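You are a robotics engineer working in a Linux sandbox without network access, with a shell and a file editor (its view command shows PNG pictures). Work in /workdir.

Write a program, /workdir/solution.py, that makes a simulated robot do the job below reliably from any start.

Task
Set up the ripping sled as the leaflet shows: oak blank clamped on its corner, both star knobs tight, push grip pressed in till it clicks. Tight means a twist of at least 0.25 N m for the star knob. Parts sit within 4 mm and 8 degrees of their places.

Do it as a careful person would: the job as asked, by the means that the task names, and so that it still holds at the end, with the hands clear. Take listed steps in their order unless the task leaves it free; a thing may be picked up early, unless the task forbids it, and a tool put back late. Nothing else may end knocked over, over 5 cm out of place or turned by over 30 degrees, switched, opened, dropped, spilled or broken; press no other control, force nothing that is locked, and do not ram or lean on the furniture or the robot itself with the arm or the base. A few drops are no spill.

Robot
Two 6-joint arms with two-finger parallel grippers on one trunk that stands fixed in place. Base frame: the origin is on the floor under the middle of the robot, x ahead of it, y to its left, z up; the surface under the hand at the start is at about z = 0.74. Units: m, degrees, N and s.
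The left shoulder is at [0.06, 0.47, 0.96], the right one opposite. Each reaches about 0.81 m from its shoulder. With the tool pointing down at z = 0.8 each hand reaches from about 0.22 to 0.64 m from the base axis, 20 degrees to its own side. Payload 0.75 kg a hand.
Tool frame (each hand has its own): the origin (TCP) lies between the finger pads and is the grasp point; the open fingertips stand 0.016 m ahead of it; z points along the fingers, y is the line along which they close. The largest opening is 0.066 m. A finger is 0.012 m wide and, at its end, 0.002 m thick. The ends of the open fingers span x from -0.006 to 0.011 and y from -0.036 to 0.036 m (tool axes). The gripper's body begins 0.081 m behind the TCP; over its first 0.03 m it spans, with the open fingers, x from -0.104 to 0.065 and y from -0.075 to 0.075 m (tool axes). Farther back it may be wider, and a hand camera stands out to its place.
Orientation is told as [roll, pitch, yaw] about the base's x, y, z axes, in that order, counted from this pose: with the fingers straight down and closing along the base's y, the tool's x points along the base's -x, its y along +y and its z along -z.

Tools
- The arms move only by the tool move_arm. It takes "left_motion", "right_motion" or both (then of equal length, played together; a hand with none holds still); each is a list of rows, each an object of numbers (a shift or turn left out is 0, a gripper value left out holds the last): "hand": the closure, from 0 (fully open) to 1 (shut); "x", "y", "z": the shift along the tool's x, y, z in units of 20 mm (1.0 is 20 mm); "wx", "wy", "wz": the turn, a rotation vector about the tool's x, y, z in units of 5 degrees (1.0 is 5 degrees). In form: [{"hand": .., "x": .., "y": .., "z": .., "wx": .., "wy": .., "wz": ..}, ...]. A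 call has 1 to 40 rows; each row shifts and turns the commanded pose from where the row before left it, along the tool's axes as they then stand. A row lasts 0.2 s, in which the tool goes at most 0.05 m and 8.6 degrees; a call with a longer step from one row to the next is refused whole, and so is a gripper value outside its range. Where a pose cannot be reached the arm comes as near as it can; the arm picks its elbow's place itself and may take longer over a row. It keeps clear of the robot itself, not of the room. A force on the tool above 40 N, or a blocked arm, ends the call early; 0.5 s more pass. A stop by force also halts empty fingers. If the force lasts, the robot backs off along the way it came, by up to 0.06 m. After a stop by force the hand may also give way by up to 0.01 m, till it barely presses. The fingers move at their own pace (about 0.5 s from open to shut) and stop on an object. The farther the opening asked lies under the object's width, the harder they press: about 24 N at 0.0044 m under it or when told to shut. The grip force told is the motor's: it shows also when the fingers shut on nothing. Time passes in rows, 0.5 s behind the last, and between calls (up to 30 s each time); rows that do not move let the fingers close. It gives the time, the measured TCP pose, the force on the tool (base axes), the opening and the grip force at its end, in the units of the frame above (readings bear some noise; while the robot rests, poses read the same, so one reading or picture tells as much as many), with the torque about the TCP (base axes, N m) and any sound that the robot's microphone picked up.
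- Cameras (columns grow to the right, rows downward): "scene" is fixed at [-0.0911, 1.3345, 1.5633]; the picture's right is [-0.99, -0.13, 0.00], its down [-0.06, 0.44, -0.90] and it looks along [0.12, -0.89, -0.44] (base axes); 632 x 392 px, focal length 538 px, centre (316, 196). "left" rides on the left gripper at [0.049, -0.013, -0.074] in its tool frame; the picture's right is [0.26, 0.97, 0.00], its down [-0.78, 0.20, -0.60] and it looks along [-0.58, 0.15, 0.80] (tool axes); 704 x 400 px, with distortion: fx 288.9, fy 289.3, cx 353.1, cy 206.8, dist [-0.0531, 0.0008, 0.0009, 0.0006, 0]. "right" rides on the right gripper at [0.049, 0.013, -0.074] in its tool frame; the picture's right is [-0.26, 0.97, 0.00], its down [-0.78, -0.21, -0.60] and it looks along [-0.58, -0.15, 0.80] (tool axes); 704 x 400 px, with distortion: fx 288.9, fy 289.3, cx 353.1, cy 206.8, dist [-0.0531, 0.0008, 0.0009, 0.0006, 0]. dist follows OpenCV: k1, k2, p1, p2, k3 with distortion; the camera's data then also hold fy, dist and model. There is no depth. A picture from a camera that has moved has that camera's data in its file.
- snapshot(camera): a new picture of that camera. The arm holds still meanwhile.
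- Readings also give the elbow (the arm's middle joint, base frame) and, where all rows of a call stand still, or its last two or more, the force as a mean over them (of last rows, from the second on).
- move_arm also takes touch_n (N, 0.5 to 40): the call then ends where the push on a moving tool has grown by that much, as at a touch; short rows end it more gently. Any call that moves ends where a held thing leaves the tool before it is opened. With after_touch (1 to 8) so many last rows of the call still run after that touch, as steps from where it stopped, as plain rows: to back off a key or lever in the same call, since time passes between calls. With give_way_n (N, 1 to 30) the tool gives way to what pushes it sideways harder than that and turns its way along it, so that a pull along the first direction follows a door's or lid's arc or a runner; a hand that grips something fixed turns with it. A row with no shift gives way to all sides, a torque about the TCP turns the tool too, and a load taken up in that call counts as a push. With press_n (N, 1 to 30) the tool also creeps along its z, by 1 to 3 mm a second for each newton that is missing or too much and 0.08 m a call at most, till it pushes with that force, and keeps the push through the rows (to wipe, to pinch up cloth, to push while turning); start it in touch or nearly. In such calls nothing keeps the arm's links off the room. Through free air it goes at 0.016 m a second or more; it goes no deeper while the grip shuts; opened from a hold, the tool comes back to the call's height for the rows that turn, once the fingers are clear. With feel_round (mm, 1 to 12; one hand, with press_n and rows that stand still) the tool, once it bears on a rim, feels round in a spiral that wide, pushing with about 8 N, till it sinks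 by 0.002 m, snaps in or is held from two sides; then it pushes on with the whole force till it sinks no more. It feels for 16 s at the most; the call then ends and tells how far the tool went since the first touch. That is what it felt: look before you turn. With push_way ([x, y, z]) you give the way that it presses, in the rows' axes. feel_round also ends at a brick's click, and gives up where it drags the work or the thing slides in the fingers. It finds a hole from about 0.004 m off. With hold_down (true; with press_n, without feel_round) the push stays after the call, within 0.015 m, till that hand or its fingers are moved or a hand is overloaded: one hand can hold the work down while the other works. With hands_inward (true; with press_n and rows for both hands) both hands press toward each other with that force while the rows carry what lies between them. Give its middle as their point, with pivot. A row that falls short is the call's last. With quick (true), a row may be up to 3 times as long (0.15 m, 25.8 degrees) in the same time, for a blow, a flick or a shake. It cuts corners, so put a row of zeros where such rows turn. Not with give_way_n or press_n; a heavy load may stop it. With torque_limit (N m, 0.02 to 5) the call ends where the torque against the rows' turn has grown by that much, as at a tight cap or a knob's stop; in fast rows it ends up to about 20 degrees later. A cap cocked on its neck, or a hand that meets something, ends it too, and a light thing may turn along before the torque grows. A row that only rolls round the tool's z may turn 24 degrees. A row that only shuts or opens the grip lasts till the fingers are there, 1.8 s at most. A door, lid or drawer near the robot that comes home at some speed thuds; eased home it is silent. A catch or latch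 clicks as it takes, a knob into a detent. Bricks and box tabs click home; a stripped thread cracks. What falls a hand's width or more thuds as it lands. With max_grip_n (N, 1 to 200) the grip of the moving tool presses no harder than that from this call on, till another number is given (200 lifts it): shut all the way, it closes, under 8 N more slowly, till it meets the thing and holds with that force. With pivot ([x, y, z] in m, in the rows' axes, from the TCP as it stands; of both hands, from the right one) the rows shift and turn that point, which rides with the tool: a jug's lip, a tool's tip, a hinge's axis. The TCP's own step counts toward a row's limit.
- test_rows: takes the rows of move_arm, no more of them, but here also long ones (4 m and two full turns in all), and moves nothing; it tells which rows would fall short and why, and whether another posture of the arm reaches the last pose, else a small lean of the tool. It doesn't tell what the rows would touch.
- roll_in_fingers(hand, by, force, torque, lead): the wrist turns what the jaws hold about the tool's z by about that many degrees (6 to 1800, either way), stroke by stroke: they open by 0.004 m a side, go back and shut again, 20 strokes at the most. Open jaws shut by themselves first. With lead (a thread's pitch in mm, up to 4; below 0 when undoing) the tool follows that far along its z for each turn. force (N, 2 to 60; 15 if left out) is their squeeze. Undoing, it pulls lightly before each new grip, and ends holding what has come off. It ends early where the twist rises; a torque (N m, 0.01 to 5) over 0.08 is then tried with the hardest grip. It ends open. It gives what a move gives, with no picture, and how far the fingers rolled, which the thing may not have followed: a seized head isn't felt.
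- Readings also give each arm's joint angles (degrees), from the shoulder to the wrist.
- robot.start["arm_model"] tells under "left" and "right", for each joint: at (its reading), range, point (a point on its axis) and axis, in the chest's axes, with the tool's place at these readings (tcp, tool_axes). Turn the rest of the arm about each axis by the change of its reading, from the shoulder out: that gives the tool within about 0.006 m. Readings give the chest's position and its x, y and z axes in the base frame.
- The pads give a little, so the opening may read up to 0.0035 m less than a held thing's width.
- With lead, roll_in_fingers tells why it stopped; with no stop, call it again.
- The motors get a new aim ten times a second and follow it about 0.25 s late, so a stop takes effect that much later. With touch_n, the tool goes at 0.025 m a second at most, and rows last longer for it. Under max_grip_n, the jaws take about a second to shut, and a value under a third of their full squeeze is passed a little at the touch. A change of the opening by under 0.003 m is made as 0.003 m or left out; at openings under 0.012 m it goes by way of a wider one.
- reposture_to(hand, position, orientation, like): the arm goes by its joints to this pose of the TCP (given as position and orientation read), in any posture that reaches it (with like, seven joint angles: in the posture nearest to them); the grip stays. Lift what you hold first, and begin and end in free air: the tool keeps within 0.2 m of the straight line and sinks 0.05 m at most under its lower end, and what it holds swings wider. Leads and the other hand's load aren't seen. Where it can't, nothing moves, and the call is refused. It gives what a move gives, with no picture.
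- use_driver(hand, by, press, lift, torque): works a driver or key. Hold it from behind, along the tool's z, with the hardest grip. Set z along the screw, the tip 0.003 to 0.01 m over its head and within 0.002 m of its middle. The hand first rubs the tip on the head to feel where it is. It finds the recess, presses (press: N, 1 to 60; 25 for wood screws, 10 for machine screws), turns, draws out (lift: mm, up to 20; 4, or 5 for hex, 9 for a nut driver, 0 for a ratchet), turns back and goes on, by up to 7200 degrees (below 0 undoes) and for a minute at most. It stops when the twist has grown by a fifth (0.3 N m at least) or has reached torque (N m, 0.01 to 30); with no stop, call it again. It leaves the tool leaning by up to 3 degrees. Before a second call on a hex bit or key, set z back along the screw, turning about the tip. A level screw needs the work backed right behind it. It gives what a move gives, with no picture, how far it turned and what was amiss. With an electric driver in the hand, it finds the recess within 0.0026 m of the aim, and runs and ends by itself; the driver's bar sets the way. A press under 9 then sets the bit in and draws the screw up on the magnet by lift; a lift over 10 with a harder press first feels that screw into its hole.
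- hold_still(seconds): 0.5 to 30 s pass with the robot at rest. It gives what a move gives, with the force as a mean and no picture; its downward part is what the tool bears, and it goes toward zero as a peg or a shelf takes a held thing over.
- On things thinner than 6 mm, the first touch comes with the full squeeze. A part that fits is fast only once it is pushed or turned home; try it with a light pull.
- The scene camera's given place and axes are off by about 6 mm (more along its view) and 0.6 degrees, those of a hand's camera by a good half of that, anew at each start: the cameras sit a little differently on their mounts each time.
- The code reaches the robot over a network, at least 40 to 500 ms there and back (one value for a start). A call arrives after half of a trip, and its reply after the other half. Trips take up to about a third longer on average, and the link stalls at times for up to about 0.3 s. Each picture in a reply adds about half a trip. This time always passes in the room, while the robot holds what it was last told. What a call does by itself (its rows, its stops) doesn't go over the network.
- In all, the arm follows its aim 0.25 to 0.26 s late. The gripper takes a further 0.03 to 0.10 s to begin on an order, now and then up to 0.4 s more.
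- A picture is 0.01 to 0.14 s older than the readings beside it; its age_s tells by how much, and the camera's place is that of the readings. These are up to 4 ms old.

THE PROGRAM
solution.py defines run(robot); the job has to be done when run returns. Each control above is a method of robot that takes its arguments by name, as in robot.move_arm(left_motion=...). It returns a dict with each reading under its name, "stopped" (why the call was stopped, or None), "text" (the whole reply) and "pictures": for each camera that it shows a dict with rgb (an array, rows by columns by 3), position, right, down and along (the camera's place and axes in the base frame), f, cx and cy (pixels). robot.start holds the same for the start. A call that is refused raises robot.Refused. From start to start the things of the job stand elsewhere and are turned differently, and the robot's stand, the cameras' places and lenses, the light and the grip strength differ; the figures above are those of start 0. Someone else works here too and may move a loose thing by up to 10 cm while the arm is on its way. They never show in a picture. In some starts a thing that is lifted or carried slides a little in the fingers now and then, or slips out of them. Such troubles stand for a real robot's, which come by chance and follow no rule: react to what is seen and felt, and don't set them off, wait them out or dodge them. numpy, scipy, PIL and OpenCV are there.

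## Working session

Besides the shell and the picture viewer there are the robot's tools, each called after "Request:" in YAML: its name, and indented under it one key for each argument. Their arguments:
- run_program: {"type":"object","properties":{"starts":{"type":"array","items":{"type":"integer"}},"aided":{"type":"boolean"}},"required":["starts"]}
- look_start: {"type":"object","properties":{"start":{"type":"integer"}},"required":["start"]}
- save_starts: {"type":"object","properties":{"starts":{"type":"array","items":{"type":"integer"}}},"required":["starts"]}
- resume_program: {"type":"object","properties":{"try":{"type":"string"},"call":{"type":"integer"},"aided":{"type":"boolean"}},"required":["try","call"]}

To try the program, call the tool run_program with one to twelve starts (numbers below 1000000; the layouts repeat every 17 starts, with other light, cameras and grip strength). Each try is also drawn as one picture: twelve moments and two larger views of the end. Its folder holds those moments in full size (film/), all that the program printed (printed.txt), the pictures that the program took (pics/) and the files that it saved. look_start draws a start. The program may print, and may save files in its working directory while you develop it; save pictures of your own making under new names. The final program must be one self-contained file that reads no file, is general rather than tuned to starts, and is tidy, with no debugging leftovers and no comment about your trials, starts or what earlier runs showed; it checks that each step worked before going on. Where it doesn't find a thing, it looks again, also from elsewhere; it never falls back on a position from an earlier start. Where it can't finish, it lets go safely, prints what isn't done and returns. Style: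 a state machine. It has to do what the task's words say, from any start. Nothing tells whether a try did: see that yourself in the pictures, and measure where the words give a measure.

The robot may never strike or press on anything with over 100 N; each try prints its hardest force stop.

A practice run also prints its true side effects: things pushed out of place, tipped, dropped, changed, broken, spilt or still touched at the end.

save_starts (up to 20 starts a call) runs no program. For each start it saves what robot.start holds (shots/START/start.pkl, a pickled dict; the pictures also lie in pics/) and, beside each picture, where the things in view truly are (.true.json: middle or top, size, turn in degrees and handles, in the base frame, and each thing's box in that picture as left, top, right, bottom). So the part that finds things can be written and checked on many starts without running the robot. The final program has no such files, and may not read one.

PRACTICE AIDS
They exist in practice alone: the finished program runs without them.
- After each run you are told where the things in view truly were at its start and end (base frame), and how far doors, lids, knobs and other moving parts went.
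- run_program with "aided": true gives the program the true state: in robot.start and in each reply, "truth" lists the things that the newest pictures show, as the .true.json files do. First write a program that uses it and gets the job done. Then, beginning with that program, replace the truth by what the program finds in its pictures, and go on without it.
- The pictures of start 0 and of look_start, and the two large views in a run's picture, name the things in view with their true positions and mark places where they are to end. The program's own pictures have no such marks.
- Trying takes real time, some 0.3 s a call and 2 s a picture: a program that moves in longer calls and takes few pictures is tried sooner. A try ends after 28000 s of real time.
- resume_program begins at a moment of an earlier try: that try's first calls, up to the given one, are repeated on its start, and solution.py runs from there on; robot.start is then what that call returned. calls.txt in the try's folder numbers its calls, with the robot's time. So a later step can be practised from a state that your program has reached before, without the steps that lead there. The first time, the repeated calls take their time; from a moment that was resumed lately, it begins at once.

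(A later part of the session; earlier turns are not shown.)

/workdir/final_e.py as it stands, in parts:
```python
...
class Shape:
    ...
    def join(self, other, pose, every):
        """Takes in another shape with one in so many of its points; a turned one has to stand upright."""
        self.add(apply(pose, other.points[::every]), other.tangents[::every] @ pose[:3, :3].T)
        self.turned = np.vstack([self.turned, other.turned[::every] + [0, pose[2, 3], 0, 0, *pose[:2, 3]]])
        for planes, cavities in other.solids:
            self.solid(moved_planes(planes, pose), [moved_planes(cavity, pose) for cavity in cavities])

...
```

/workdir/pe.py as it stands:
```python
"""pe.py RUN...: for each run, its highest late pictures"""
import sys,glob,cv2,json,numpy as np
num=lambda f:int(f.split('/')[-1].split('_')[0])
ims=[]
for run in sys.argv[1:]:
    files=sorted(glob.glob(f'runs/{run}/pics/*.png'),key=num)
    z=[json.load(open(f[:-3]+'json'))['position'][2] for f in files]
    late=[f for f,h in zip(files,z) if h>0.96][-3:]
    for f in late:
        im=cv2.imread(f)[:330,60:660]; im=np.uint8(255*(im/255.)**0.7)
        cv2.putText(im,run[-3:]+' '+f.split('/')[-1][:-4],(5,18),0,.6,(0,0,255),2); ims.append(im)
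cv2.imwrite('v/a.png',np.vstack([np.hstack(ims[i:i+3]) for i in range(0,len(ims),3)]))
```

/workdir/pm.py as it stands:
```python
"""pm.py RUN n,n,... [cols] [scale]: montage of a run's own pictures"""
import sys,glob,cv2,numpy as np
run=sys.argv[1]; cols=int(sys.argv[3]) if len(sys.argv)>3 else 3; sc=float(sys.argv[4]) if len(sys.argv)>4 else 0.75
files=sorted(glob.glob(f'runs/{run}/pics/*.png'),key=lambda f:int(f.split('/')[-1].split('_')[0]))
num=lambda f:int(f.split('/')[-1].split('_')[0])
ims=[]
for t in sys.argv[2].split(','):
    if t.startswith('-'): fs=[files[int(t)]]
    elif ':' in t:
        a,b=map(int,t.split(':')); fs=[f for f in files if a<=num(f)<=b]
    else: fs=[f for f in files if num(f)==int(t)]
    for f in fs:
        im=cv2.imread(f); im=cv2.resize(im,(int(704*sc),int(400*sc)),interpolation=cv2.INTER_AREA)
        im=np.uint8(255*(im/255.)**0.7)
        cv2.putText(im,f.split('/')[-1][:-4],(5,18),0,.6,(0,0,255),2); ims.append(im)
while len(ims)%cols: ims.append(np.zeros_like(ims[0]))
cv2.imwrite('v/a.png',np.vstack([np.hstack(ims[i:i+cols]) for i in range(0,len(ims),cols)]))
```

View /workdir/v/a1.png

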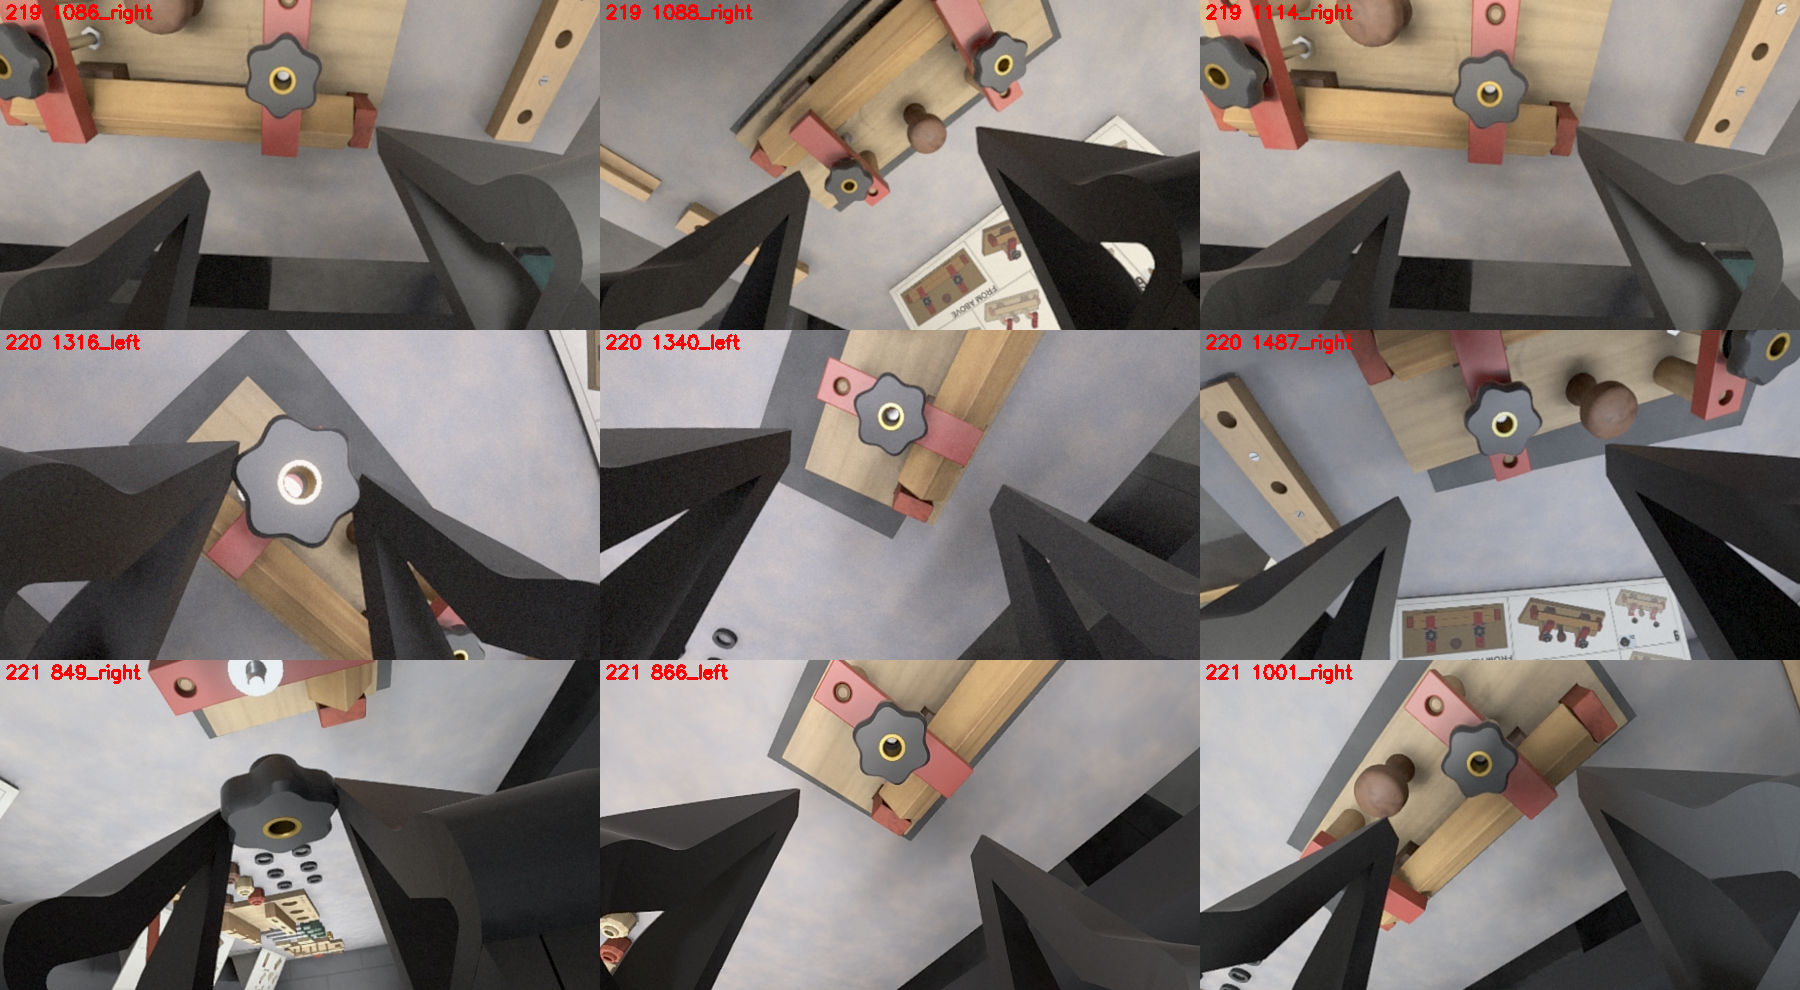

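View /workdir/v/a2.png

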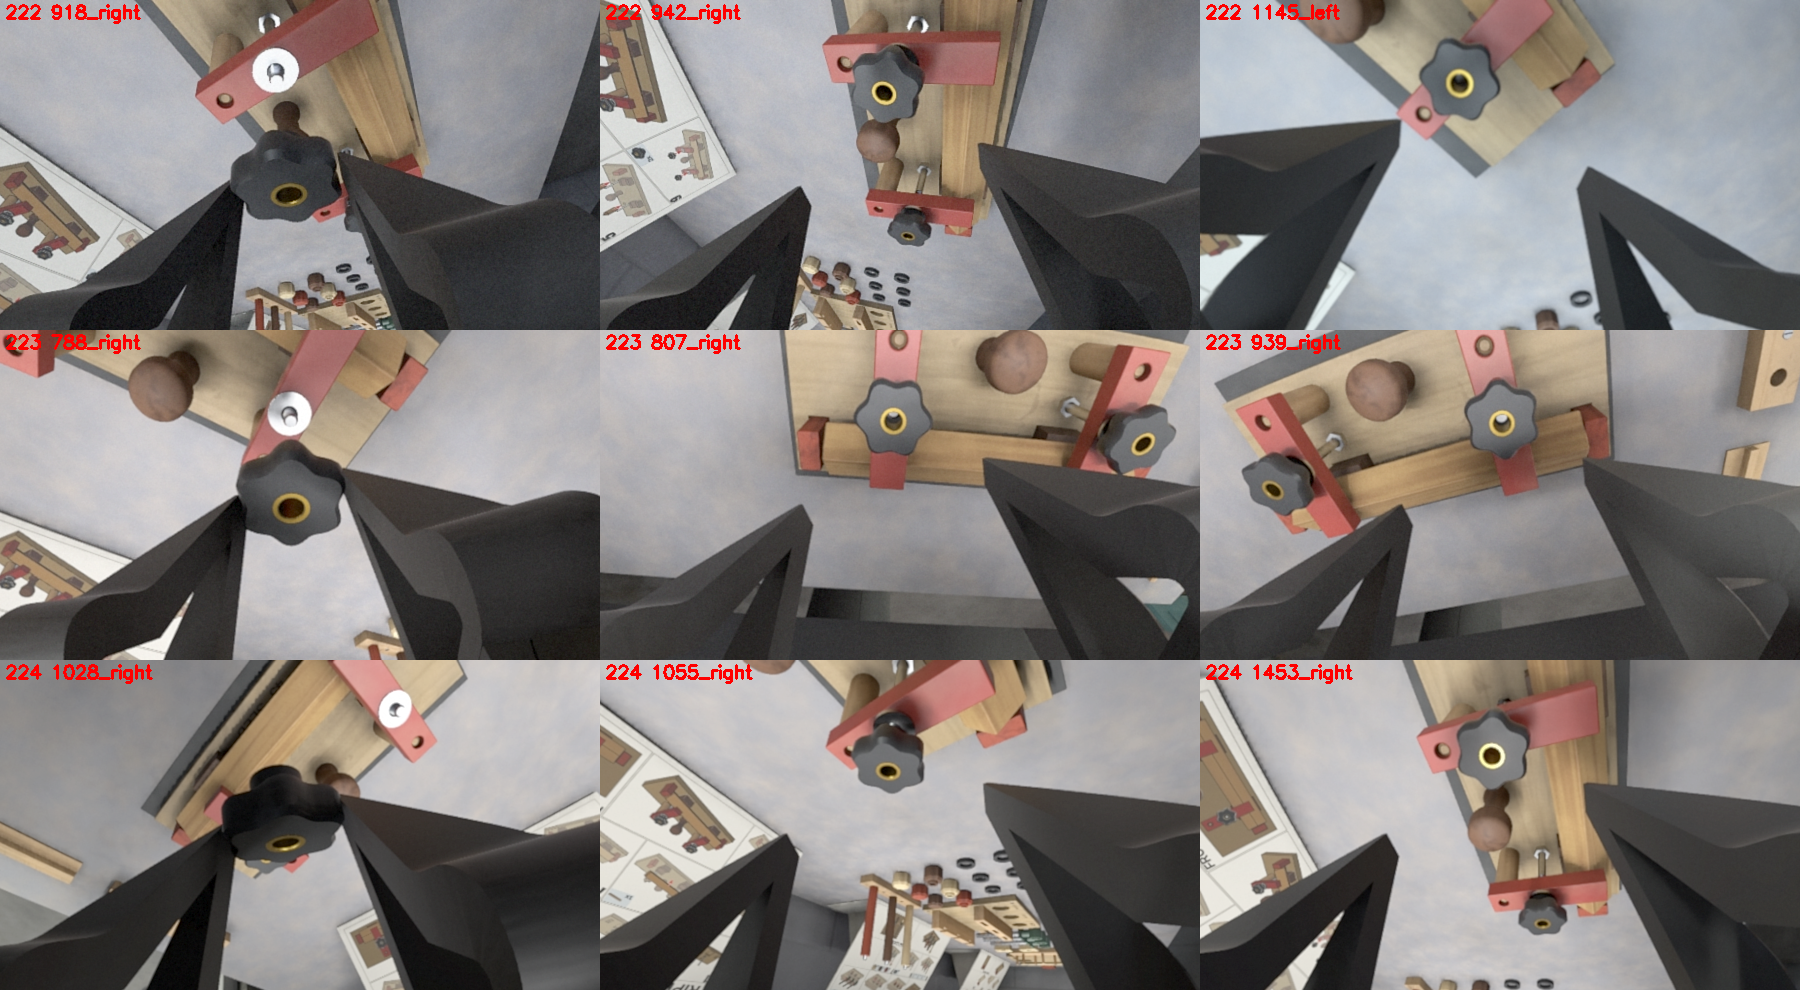

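```bash
cd /workdir && ./py pe.py 059_start215 059_start216 059_start217 059_start218 && cp v/a.png v/a1.png; ls runs/060_start220/pics/*.png | sed 's/.*\///' | sort -n | tr '\n' ' ' | tail -c 2500; echo; awk 'NR>=930' runs/060_start220/calls.txt | cut -c1-150 | awk 'NR%12==0'
```

```text
png 060_right.png 062_right.png 065_right.png 067_right.png 070_right.png 072_right.png 075_right.png 077_right.png 082_left.png 085_left.png 092_left.png 094_left.png 102_left.png 109_left.png 112_left.png 116_left.png 126_left.png 139_right.png 142_right.png 151_right.png 153_right.png 167_right.png 173_right.png 178_left.png 182_left.png 189_left.png 191_left.png 206_left.png 214_left.png 216_left.png 218_left.png 222_left.png 225_left.png 233_left.png 249_right.png 252_right.png 259_right.png 261_right.png 288_right.png 296_right.png 298_right.png 300_right.png 303_right.png 307_right.png 311_right.png 319_right.png 330_right.png 333_right.png 341_right.png 343_right.png 360_right.png 367_right.png 371_left.png 388_right.png 392_right.png 399_right.png 401_right.png 411_right.png 419_right.png 422_right.png 425_right.png 433_right.png 448_left.png 451_left.png 460_left.png 462_left.png 475_left.png 482_left.png 487_right.png 489_right.png 492_right.png 499_right.png 501_right.png 503_right.png 507_left.png 509_right.png 512_left.png 514_right.png 517_left.png 531_right.png 534_left.png 543_right.png 545_right.png 549_left.png 552_left.png 557_left.png 559_left.png 573_left.png 579_left.png 582_left.png 585_left.png 591_left.png 593_left.png 609_left.png 615_left.png 619_right.png 622_right.png 628_right.png 630_right.png 642_right.png 648_right.png 651_right.png 654_right.png 661_right.png 663_right.png 681_left.png 683_left.png 685_left.png 689_right.png 692_right.png 694_right.png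 697_right.png 700_right.png 713_right.png 716_right.png 718_right.png 720_right.png 722_right.png 735_right.png 741_right.png 744_right.png 747_right.png 759_right.png 761_right.png 776_right.png 780_right.png 793_right.png 805_right.png 815_right.png 826_right.png 837_right.png 847_right.png 860_right.png 872_right.png 882_right.png 892_right.png 902_right.png 914_right.png 927_right.png 940_right.png 951_right.png 977_right.png 981_right.png 1010_right.png 1014_right.png 1038_right.png 1042_right.png 1069_right.png 1074_right.png 1100_right.png 1104_right.png 1131_right.png 1135_right.png 1163_right.png 1167_right.png 1194_right.png 1198_right.png 1223_right.png 1227_right.png 1255_right.png 1259_right.png 1282_right.png 1287_right.png 1301_left.png 1304_left.png 1316_left.png 1318_left.png 1340_left.png 1344_left.png 1359_left.png 1371_left.png 1383_left.png 1397_left.png 1412_left.png 1426_left.png 1440_left.png 1454_left.png 1469_left.png 1487_right.png 1491_right.png 
941 1896.3 s reposture_to
953 1918.3 s move_arm
965 1936.7 s move_arm
977 1957.1 s move_arm
989 1976.3 s move_arm
1001 1994.1 s reposture_to
1013 2014.9 s move_arm
1025 2034.0 s move_arm
1037 2054.0 s move_arm
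1049 2073.4 s move_arm
1061 2091.9 s reposture_to
1073 2110.9 s move_arm
1085 2130.7 s move_arm
1097 2150.2 s snapshot
1109 2169.4 s move_arm
1121 2187.8 s reposture_to
1133 2208.4 s move_arm
1145 2228.7 s move_arm
1157 2248.9 s move_arm
1169 2268.7 s move_arm
1181 2287.0 s reposture_to
1193 2307.7 s move_arm
1205 2327.3 s move_arm
1217 2347.1 s move_arm
1229 2366.7 s move_arm
1241 2393.8 s move_arm
1253 2415.2 s move_arm
1265 2435.6 s move_arm
1277 2462.3 s move_arm
1289 2492.9 s move_arm
1301 2523.6 s move_arm
1313 2553.6 s move_arm
1325 2576.6 s reposture_to
1337 2606.0 s move_arm
1349 2632.6 s move_arm
1361 2660.1 s move_arm
1373 2690.0 s move_arm
1385 2720.6 s move_arm
1397 2753.1 s move_arm
1409 2771.8 s move_arm
1421 2794.9 s move_arm
```

View /workdir/v/a1.png

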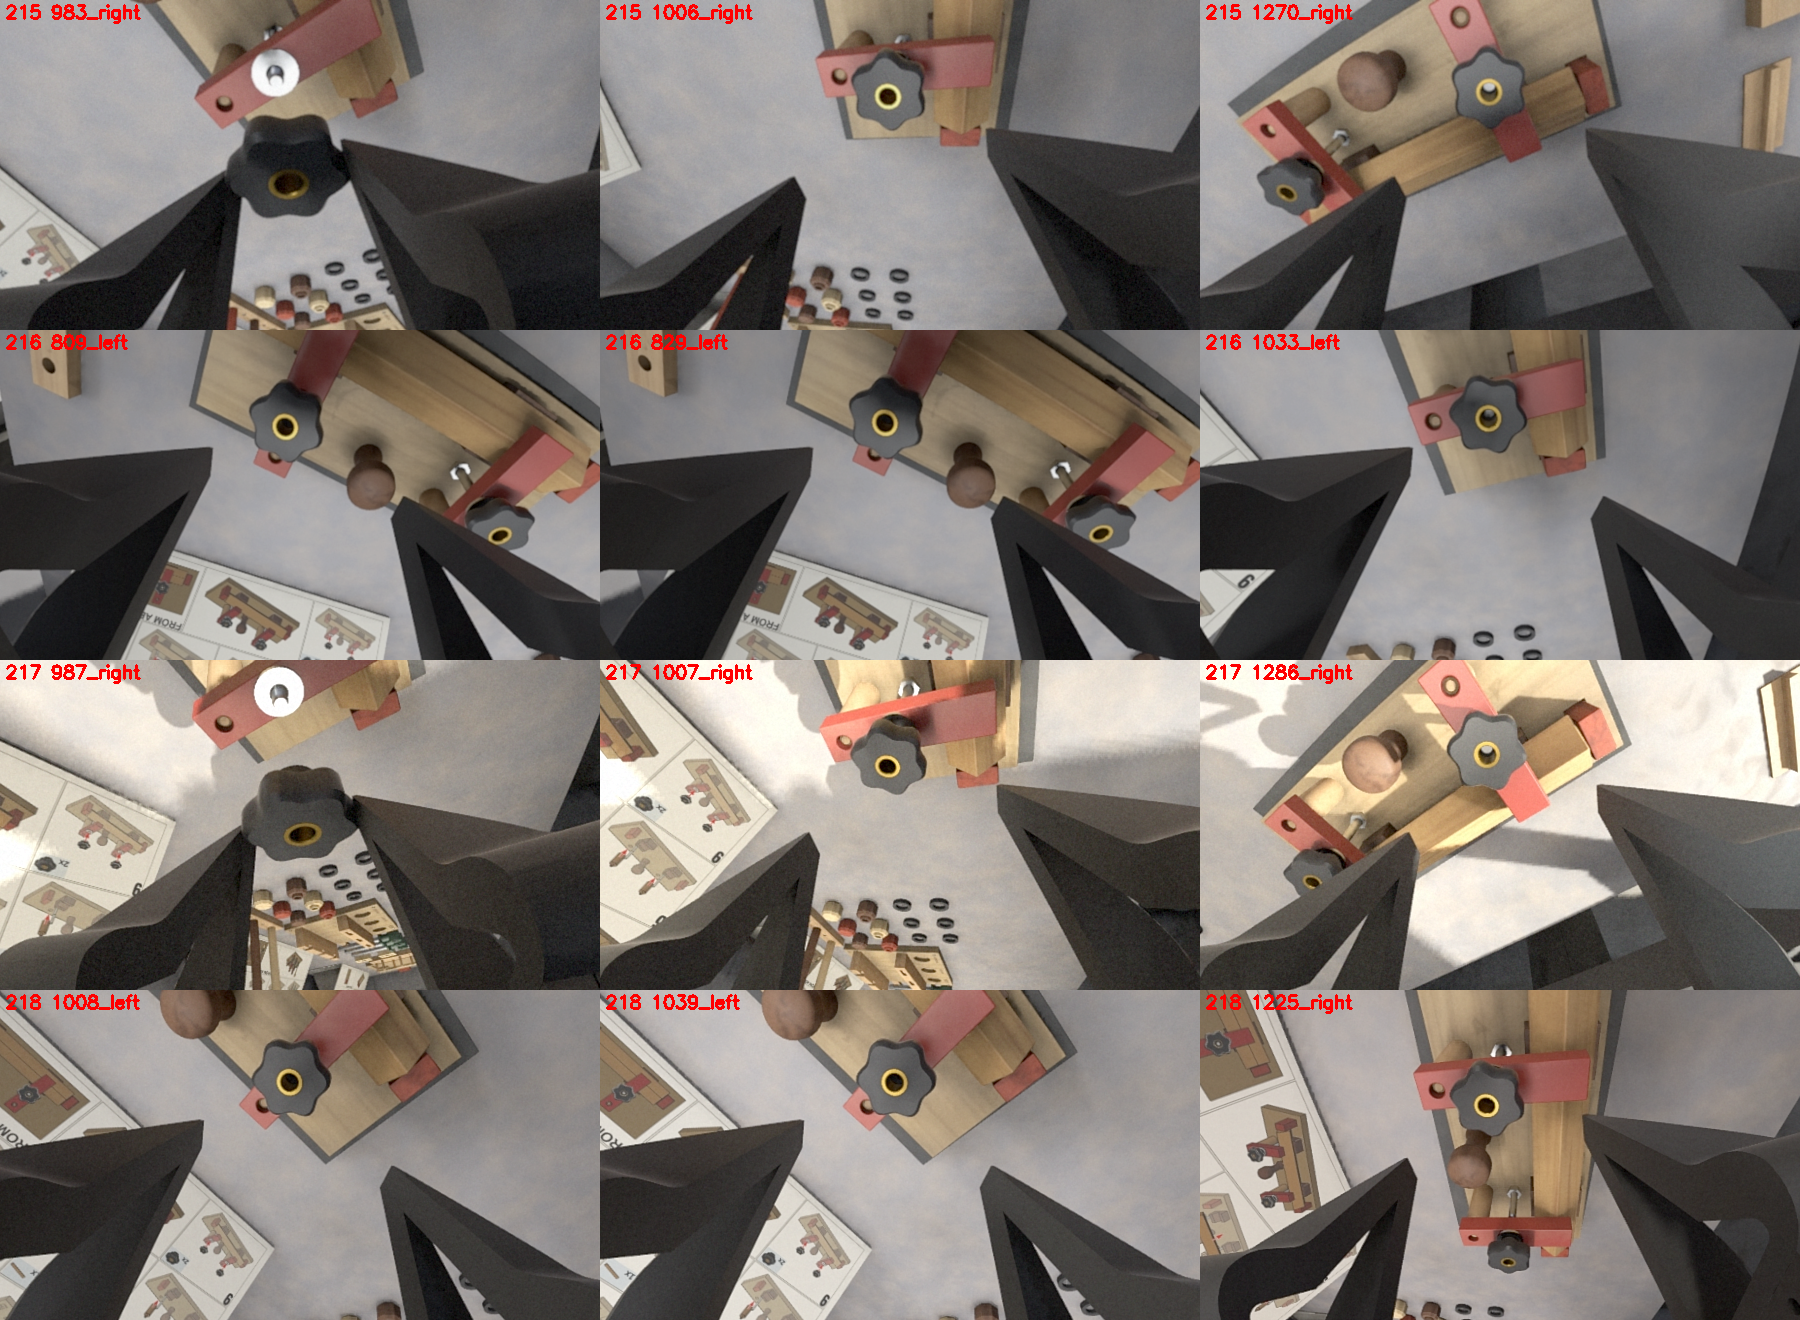

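View /workdir/runs/060_start220/film.png

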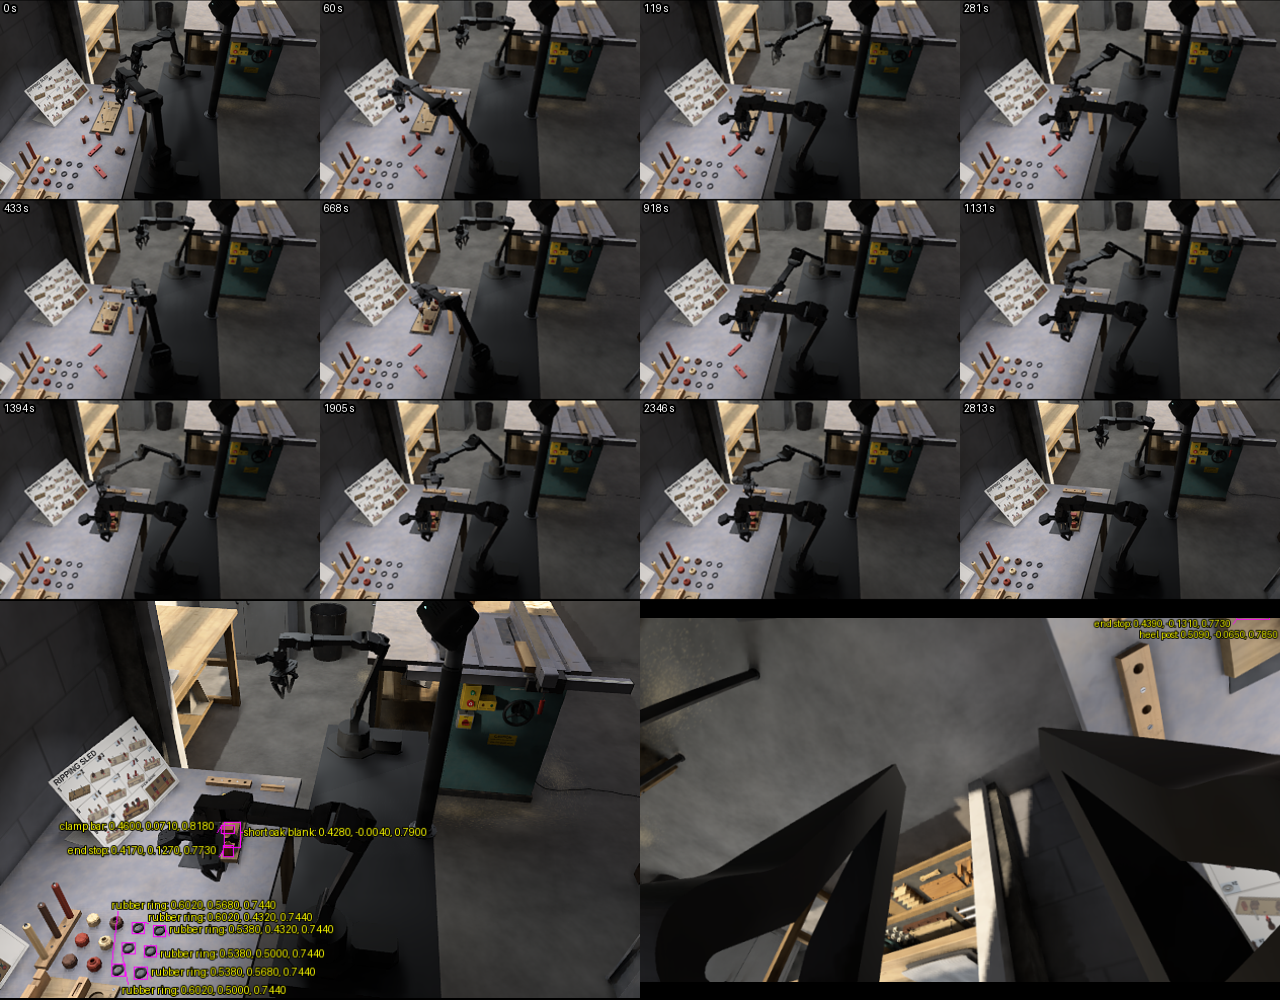

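```bash
cd /workdir && ./py pm.py 060_start220 747,761,780,826,872,927,951,981,1042,1104,1167,1227,1259,1287,1301,1304,1318,1344,1397,1469 5 0.5; grep -n "def \|^class " src/*knob* | head -50; ls src
```

```text
a_geom.py
b_shape.py
c_view.py
d_hand.py
e_parts.py
f_arm.py
g_space.py
h_find.py
i_plan.py
j_rig.py
k_hands.py
l_job.py
z_dev.pygrep: src/*knob*: No such file or directory
```

View /workdir/v/a.png

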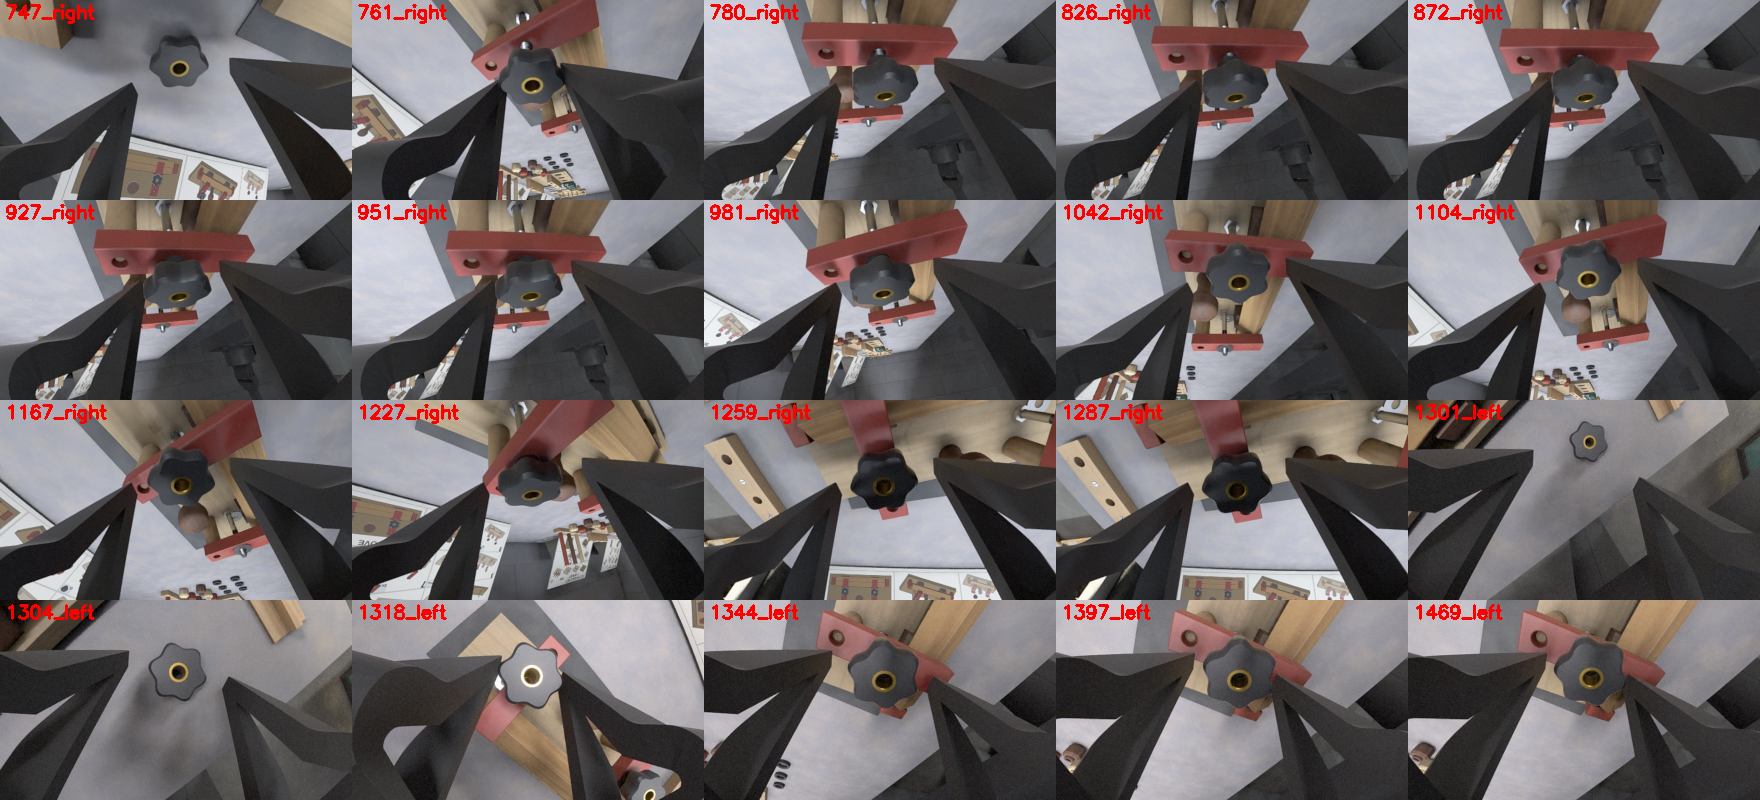

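```bash
cd /workdir && grep -n "    def \|^class \|^def " src/k_hands.py src/l_job.py | sed -n 1,100p; n=$(grep -n "def grip_knob\|def screw\|def knob" src/*.py | head); echo "$n"
```

```text
src/k_hands.py:9:class Hands(Rig):
src/k_hands.py:12:    def opening(self, hold, tool, most):
src/k_hands.py:18:    def approach(self, thing, hold, tool, sights=None):
src/k_hands.py:34:    def take(self, thing, hold, insist):
src/k_hands.py:55:    def lift(self, thing, hold, height):
src/k_hands.py:66:    def grasp(self, thing, hold):
src/k_hands.py:74:    def in_fingers(self, thing, hold):
src/k_hands.py:80:    def check_grip(self, thing, hold):
src/k_hands.py:84:    def release(self, hold):
src/k_hands.py:88:    def withdraw(self, hold):
src/k_hands.py:95:    def hover(self, thing, hold, pose):
src/k_hands.py:105:    def lower(self, thing, goal, floor):
src/k_hands.py:121:    def set_down(self, thing, hold, target):
src/k_hands.py:134:    def enter(self, thing, hold, seat, seated, aside):
src/k_hands.py:146:    def dip(self, thing, mouth):
src/k_hands.py:153:    def insert(self, thing, hold, seat, seated, aside):
src/k_hands.py:183:    def start_thread(self, thing, hold, seat, seated, aside):
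src/k_hands.py:197:    def push_home(self, thing, seat):
src/k_hands.py:231:    def orbit(self, arm, point, angle, pace, force=0, **options):
src/k_hands.py:246:    def twist(self, arm, point):
src/k_hands.py:251:    def spot_knob(self, thing, sights, rise):
src/k_hands.py:263:    def regrip(self, thing, hold, seated):
src/k_hands.py:289:    def tighten(self, arm, point):
src/k_hands.py:299:    def leave(self):
src/l_job.py:6:def pair(kind, x, y, z, depth, **more):
src/l_job.py:10:def leaflet():
src/l_job.py:21:class Job:
src/l_job.py:29:    def __init__(self, robot):
src/l_job.py:35:    def run(self, state):
src/l_job.py:49:    def open_seats(self):
src/l_job.py:52:    def survey(self):
src/l_job.py:59:    def choose(self):
src/l_job.py:83:    def seek(self):
src/l_job.py:92:    def fetch(self):
src/l_job.py:103:    def carry(self):
src/l_job.py:130:    def set_down(self):
src/l_job.py:136:    def insert(self):
src/l_job.py:158:    def check(self):
src/l_job.py:167:    def tick(self):
src/l_job.py:174:    def click(self):
src/l_job.py:180:    def take_knob(self):
src/l_job.py:189:    def screw(self):
src/l_job.py:200:    def tighten(self):
src/l_job.py:223:    def recover(self):
src/l_job.py:243:    def put_aside(self):
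src/l_job.py:253:    def write_off(self):
src/l_job.py:265:    def finish(self):
src/l_job.py:284:def run(robot):
src/e_parts.py:90:def knob_shape():
src/l_job.py:189:    def screw(self):
```

```bash
cd /workdir && awk '/def .*(knob|screw|tight|twist|stroke)/{p=1} p' src/l_job.py | head -330
```

```text
    def take_knob(self):
        """Takes hold of the knob on its stud for a stroke; gives the hold, the stroke's angle and the knob's axis."""
        rig, seat = self.rig, self.seat
        if seat.stroke is None:
            seat.stroke = self.foreman.planner(seat.thing).stroke(seat, self.foreman.shunned)
            say("STROKE", seat.stroke[0].arm.side, seat.stroke[1] / DEG, float(seat.stroke[0].cost), "tilt", math.degrees(math.acos(-seat.stroke[0].grasp[2, 2])))  #dev
        hold, angle = seat.stroke
        return hold, angle, rig.regrip(seat.thing, hold, shift(z=max(seat.height, 0)) @ seat.pose)

    def screw(self):
        """Gives the knob one stroke."""
        rig, seat = self.rig, self.seat
        hold, angle, point = self.take_knob()
        hold.arm.bear(2, point)
        went = rig.orbit(hold.arm, point, angle, 0.02, 2, **({"torque_limit": 0.2} if seat.height < 0.7 * PITCH else {}))
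        seat.turned += went
        say("   turned", seat.turned / DEG)  #dev
        rig.release(hold)
        return self.tighten if seat.down or went < angle - 4 * DEG else self.screw

    def tighten(self):
        """Turns the knob on till it is tight. The other knob, if that was tight before, is then tried once more."""
        rig, seat = self.rig, self.seat
        hold, _, point = self.take_knob()
        went, twist = rig.tighten(hold.arm, point)
        seat.turned += went
        say("   TWIST", twist, "after", went / DEG, "in all", seat.turned / DEG)  #dev
        rig.release(hold)
        if twist < 1.6 * TIGHT and seat.height < -0.7 * PITCH:
            raise Trouble("the star knob doesn't get tight")
        if twist < 1.6 * TIGHT:
            return self.tighten if seat.down else self.screw
        if twist < 2 * TIGHT and not seat.snug:
            seat.snug = True
            return self.tighten
        rig.leave()
        if seat.height > 3 * MM:
            raise Trouble("the star knob binds before it is down")
        for twin in self.steps[-1]:
            twin.done = twin.done and seat.tight
        seat.tight = True
        return self.tick

    def recover(self):
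        """Gets the hands free after a trouble."""
        rig = self.rig
        if len(rig.things) < 2:
            return self.survey
        self.lost = self.trouble.thing if isinstance(self.trouble, Lost) else None
        if self.seat and self.seat.stroke:
            self.foreman.shunned.append(rig.sled.pose @ self.seat.pose @ self.seat.stroke[0].grasp)
            self.seat.stroke = None
        for arm in rig.arms:
            arm.sync()
            load, pinching = rig.load(arm), arm.hand > 0.9 and arm.width > 4 * MM
            if load and pinching and load is not self.lost:
                return self.put_aside
            if pinching:
                arm.grip(min(arm.width + 12 * MM, OPEN))
            self.lost = load or self.lost
        rig.leave()
        return self.write_off if self.lost else self.choose

    def put_aside(self):
        """Plans to set down the part that a hand still holds after a trouble."""
        thing, hold = self.plan.thing, self.plan.hold
        self.rig.bare[footprints([Thing(thing.kind, self.plan.target)], self.rig.table, 0.01)] = False
        self.rig.lift(thing, hold, 0.03)
        hold.grasp, hold.shut, hold.cost = inv(thing.local), inv(thing.local), 0.0
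        plan = self.foreman.planner(thing).indirect([hold], self.foreman.seats(thing.kind)[0])
        self.plan, self.tries = plan if plan.hold else self.plan, 0
        return self.carry

    def write_off(self):
        """Deals with a part that isn't where it was: one that fell right over its seat may have dropped into it."""
        rig, plan, lost = self.rig, self.plan, self.lost
        if lost.carrier in rig.arms and plan.seat and norm((lost.pose - plan.target)[:2, 3]) < 0.02:
            lost.place(lost.pose)
            self.seat, self.seated = plan.seat, inv(rig.sled.pose) @ plan.target
            return self.check
        if not any(seat.thing is lost and seat.turned > 4 * math.pi for seat in self.steps[-1]):
            self.foreman.vacate(lost)
            rig.miss(lost)
        return self.choose

    def finish(self):
        """Lets go of all, takes the hands away, and tells what isn't done."""
        rig = self.rig
        try:
            for arm in rig.arms:
                if rig.load(arm):
                    rig.lower(rig.load(arm), shift(z=rig.table), 0)
                    rig.load(arm).place(rig.load(arm).pose)
                if arm.hand > 0.9:
                    arm.grip(min(arm.width + 12 * MM, OPEN))
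            rig.leave()
            for arm in rig.arms:
                rig.park(arm)
        except Trouble as trouble:
            print("The hands couldn't be taken away:", trouble)
        undone = [seat.kind.name for step in self.steps for seat in step if not seat.done]
        print(f"Not done: {', '.join(undone)} ({self.trouble})" if undone else "The sled is set up.")


def run(robot):
    return debug(robot)  #dev
    job = Job(robot)
    job.run(job.survey)
```

```bash
cd /workdir && sed -n 228,312p src/k_hands.py; grep -n "def down" -A6 src/*.py; grep -n "def height" -A6 src/*.py; grep -n "def stroke" -A32 src/i_plan.py; sed -n 35,48p src/l_job.py; sed -n 59,82p src/l_job.py; sed -n 895,975p runs/060_start220/calls.txt | tr '\n' ';'
```

```text
        self.gauge.loosen(2 * MM, DEG)
        return self.link.clicked

    def orbit(self, arm, point, angle, pace, force=0, **options):
        """Turns the hand clockwise round the upright through a point of it; gives how far it went before any stop."""
        done = 0.0
        while abs(angle - done) > 3 * DEG:
            step = float(np.clip(angle - done, -65 * DEG, 65 * DEG))
            start, axis = arm.pose(), shift(*apply(arm.pose(), point))
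            poses = [axis @ frame(rot_z(-a)) @ inv(axis) @ start for a in np.linspace(0, step, 8)[1:]]
            stopped = arm.follow(poses, pace, force, **options)
            went = -rotvec(arm.pose()[:3, :3] @ start[:3, :3].T)[2]
            say("      orbit", went / DEG, (apply(arm.pose(), point) - axis[:3, 3]) / MM, arm.slack() / DEG, "twist", self.twist(arm, point), stopped and self.link.reply["stopped"][:90])  #dev
            done += went
            if stopped or abs(went) < abs(step) / 2 or self.twist(arm, point) > 1.3 * TIGHT:
                break
        return done

    def twist(self, arm, point):
        """The torque against a clockwise turn round the upright through a point of the tool."""
        lever = arm.pose()[:3, :3] @ point
        return float(arm.readings["ft_torque"][2] - np.cross(lever, arm.readings["wrist_force"])[2])

    def spot_knob(self, thing, sights, rise):
        """Sets the place of a knob on its stud by pictures, given how sure its height is; tells whether it is there."""
        pose = thing.pose
        starts = [pose @ frame(rot_z(a)) for a in np.arange(0, 60, 15) * DEG]
        match = best(lay_over(KNOB, start, resting(KNOB, start, 2, 10, rise, 0.5), sights, bodies(self.things, thing),
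                              (6, 4, 2, 1.2, 0.8)) for start in starts)
        say("   knob", match.score, match.count, gap(pose, match.pose)[:3] / MM)  #dev
        shown("knob", (KNOB, match.pose))  #dev
        if match.merit > 0.42:
            thing.place(frame(pose[:3, :3], match.pose[:3, 3]), self.gauge)
        return match.merit > 0.42

    def regrip(self, thing, hold, seated):
        """Takes a knob on its stud anew, which is given in the sled's frame; gives the knob's axis as a point of the tool."""
        arm, pose = hold.arm, self.sled.pose @ seated
        pose[:2, 3] = thing.pose[:2, 3]
        tool, axis = pose @ hold.grasp, shift(*pose[:3, 3])
        thing.place(pose, self.gauge)
        back = rotvec(tool[:3, :3] @ arm.pose()[:3, :3].T)[2] % (2 * math.pi)
        off = gap(axis @ frame(rot_z(back)) @ inv(axis) @ arm.pose(), tool)
        near = norm(off[:3]) < 6 * MM and norm(off[3:]) < 6 * DEG and back < 270 * DEG
        if near:
            arm.follow([axis @ frame(rot_z(a - back)) @ inv(axis) @ tool for a in np.linspace(0, back, 25)[1:]], 0.03)
        if not near or not self.spot_knob(thing, [self.look(arm)], 0.8):
            self.leave()
            self.use(arm)
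            sights = self.view(arm, thing, tool[:3, :3])
            if self.fix(sights[0], 21) is None:
                self.regain(arm)
            thing.place(self.sled.pose @ seated, self.gauge)
            if not (self.spot_knob(thing, sights, 0.8) or self.spot_knob(thing, self.tour(arm, thing.middle, CLOSE_VIEWS), 3)):
                raise Lost(thing)
            self.approach(thing, hold, thing.pose @ hold.grasp)
            self.spot_knob(thing, [self.look(arm)], 0.8)
        arm.settle(thing.pose @ hold.grasp, PAD, MM, 1.5 * MM, 4)
        self.grasp(thing, hold)
        return apply(inv(arm.pose()), apply(self.in_fingers(thing, hold), mm(0, 0, 18)))

    def tighten(self, arm, point):
        """Turns a knob on by small steps, bearing down so that the sled stays; gives how far, and the most twist held."""
        arm.bear(8, point)
        turned, twists, held = 0.0, [0.0], 0.0
        while len(twists) < 15 and held < 2 * TIGHT:
            turned += self.orbit(arm, point, 3.5 * DEG, 0.005, 8)
            twists.append(self.twist(arm, point))
            held = max(held, min(twists[-2:]))
        return turned, held

    def leave(self):
        """Lifts both hands clear of whatever they are close to."""
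        self.remap()
        for arm in self.arms:
            if self.space.gripper(arm.pose(), arm.width) < 12 * MM:
                arm.glide(shift(z=0.035) @ arm.pose(), 0.01)
src/i_plan.py:32:    def down(self):
src/i_plan.py-33-        """Whether a knob has had enough turns to bear on its washer."""
src/i_plan.py-34-        return self.tight or self.height < -0.2 * PITCH
src/i_plan.py-35-
src/i_plan.py-36-
src/i_plan.py-37-class Hold:
src/i_plan.py-38-    """A grasp of one arm: the tool's pose in the part's frame, the part's width there, and the cost so far.
src/i_plan.py:27:    def height(self):
src/i_plan.py-28-        """How far a knob still has to be screwed down."""
src/i_plan.py-29-        return self.ease - PITCH * self.turned / (2 * math.pi)
src/i_plan.py-30-
src/i_plan.py-31-    @property
src/i_plan.py-32-    def down(self):
src/i_plan.py-33-        """Whether a knob has had enough turns to bear on its washer."""
315:    def stroke(self, seat, shunned):
316-        """The hold with which to start the best clockwise stroke round a knob in its seat, and the stroke's angle."""
317-        pose, turns = self.sled @ seat.pose, np.array([frame(rot_z(-a)) for a in circle(36)])
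318-        strokes = []
319-        for arm, (grasp, width, _) in itertools.product(self.arms, grasps(self.kind)):
320-            tools = pose @ turns @ grasp
321-            costs = strain(Hold(arm, self.kind, grasp, width, 0), self.space, tools, 0.02)
322-            for failed in shunned:
323-                costs += 2.0 * (np.linalg.norm(tools - failed, axis=(1, 2)) < 0.4)
324-            for count in (4, 6, 9, 12, 15, 18, 24):
325-                worst = throughout(arm, tools, costs, count) + 40 / count
326-                strokes.append((Hold(arm, self.kind, turns[worst.argmin()] @ grasp, width, worst.min()), count * 10 * DEG))
327-        hold, angle = min(strokes, key=lambda stroke: stroke[0].cost)
328-        if hold.cost == np.inf:
329-            raise Trouble(f"no hand can turn the {self.kind.name}")
330-        return hold, angle
331-
332-
333-class Foreman:
334-    """Settles which part is moved next, and where to."""
335-
336-    MOST_REMOVALS = 8
337-
338-    def __init__(self, rig, steps):
339-        self.rig, self.steps = rig, steps
340-        self.shunned, self.prospects, self.stops, self.removals = [], {}, collections.Counter(), 0
341-
342-    def seats(self, kind):
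343-        return next(step for step in self.steps if step[0].kind is kind)
344-
345-    def loose(self, kind):
346-        seated = [seat.thing for step in self.steps for seat in step]
347-        return [thing for thing in self.rig.things if thing.kind is kind and thing not in seated]
    def run(self, state):
        for _ in range(self.MOST_STATES):
            say(state.__name__.upper(), "t", round(LOG.get("clock", 0)))  #dev
            keep(self, state)  #dev
            try:
                state = state()
            except (Trouble, ValueError) as trouble:
                say("TROUBLE", trouble, "" if isinstance(trouble, Trouble) else "CRASH" + traceback.format_exc())  #dev
                self.trouble, self.troubles = trouble, self.troubles + 1
                state = self.recover if self.troubles <= self.MOST_TROUBLES else None
            if state is None:
                break
        self.finish()

    def choose(self):
        """Settles what is to be done next."""
        seats, foreman = self.open_seats(), self.foreman
        if not seats:
            return None
        self.seat, self.tries = next((seat for seat in seats if seat.thing), seats[0]), 0
        if self.seat.thing:
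            return self.click if self.seat.kind is GRIP else self.tighten if self.seat.down else self.screw
        if max(foreman.stops.values(), default=0) > self.MOST_STOPS:
            self.trouble = f"no hand gets the {self.seat.kind.name} to its seat"
            return None
        if self.searches >= self.MOST_SEARCHES:
            return None
        if not self.rig.missing and not foreman.loose(self.seat.kind):
            self.rig.missing.append(Thing(self.seat.kind, self.rig.sled.pose))
        if self.rig.missing:
            return self.seek
        self.plan = foreman.next_move(seats)
        if self.plan is None:
            self.plan = Plan()
            raise Lost(foreman.loose(self.seat.kind)[0])
        tell_plan(self.plan)  #dev
        return self.fetch

895 1822.3 s move_arm;896 1823.9 s move_arm;897 1825.4 s move_arm;898 1826.9 s move_arm;899 1828.5 s move_arm;900 1830.1 s move_arm;901 1831.6 s move_arm;902 1833.3 s move_arm;903 1834.9 s move_arm;904 1836.5 s move_arm;905 1838.1 s move_arm;906 1839.7 s move_arm;907 1840.9 s reposture_to;908 1842.6 s move_arm;909 1843.7 s reposture_to;910 1844.8 s reposture_to;911 1847.1 s move_arm;912 1849.2 s reposture_to;913 1851.6 s move_arm;914 1852.0 s snapshot;915 1854.9 s move_arm;916 1856.5 s move_arm;917 1858.5 s move_arm;918 1858.9 s snapshot;919 1860.7 s move_arm;920 1862.1 s move_arm;921 1863.4 s move_arm;922 1864.7 s move_arm;923 1867.0 s move_arm;924 1869.5 s move_arm;925 1871.6 s move_arm;926 1873.2 s move_arm;927 1874.9 s move_arm;928 1876.5 s move_arm;929 1878.0 s move_arm;930 1879.6 s move_arm;931 1881.2 s move_arm;932 1882.7 s move_arm;933 1884.3 s move_arm;934 1885.8 s move_arm;935 1887.4 s move_arm;936 1889.2 s move_arm;937 1890.7 s move_arm;938 1892.3 s move_arm;939 1893.4 s reposture_to;940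 1895.2 s move_arm;941 1896.3 s reposture_to;942 1897.4 s reposture_to;943 1899.7 s move_arm;944 1901.9 s reposture_to;945 1905.3 s move_arm;946 1905.7 s snapshot;947 1908.0 s move_arm;948 1909.5 s move_arm;949 1911.5 s move_arm;950 1911.9 s snapshot;951 1913.9 s move_arm;952 1916.0 s move_arm;953 1918.3 s move_arm;954 1919.8 s move_arm;955 1921.3 s move_arm;956 1922.9 s move_arm;957 1924.4 s move_arm;958 1925.9 s move_arm;959 1927.5 s move_arm;960 1929.0 s move_arm;961 1930.6 s move_arm;962 1932.1 s move_arm;963 1933.6 s move_arm;964 1935.2 s move_arm;965 1936.7 s move_arm;966 1938.3 s move_arm;967 1939.4 s reposture_to;968 1941.1 s move_arm;969 1942.3 s reposture_to;970 1943.5 s reposture_to;971 1945.7 s move_arm;972 1948.0 s reposture_to;973 1951.0 s move_arm;974 1951.4 s snapshot;975 1953.6 s move_arm;
```

```bash
cd /workdir; cat > t105.py <<'E'
import glob,json,sys,numpy as np
num=lambda f:int(f.split('/')[-1].split('_')[0])
for run in sys.argv[1:]:
    files=sorted(glob.glob(f'runs/{run}/pics/*.png'),key=num)
    calls=[l.split() for l in open(f'runs/{run}/calls.txt')]
    kinds=''.join({'move_arm':'m','reposture_to':'R','snapshot':'s'}.get(c[-1],'?') for c in calls)
    import re
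    runs=[(m.start(),len(m.group())) for m in re.finditer('m{16,}',kinds)]
    print(run,len(calls),len(files),'long move runs',runs)
E
./py t105.py 059_start215 059_start216 059_start217 059_start218 060_start219 060_start220 060_start221 060_start222 060_start223 060_start224; ./py pm.py 060_start224 1028:1460 8 0.33
```

```text
059_start215 1220 192 long move runs [(235, 28), (274, 26), (864, 17), (1130, 17), (1170, 20)]
059_start216 993 171 long move runs [(74, 21), (514, 20)]
059_start217 1242 196 long move runs [(160, 23), (247, 24), (691, 18), (861, 20)]
059_start218 1180 177 long move runs [(429, 30), (510, 26), (561, 26), (1102, 17)]
060_start219 1071 183 long move runs [(289, 27), (803, 16), (1030, 16)]
060_start220 1430 203 long move runs [(224, 25), (888, 18), (918, 20), (950, 16), (978, 19), (1009, 18), (1039, 19), (1070, 19), (1101, 19), (1132, 16), (1160, 18), (1192, 16)]
060_start221 964 163 long move runs [(724, 17)]
060_start222 1099 180 long move runs [(785, 19)]
060_start223 898 155 long move runs [(164, 22), (258, 27), (392, 17)]
060_start224 1401 217 long move runs [(269, 31), (545, 36), (972, 17), (1342, 20)]
```

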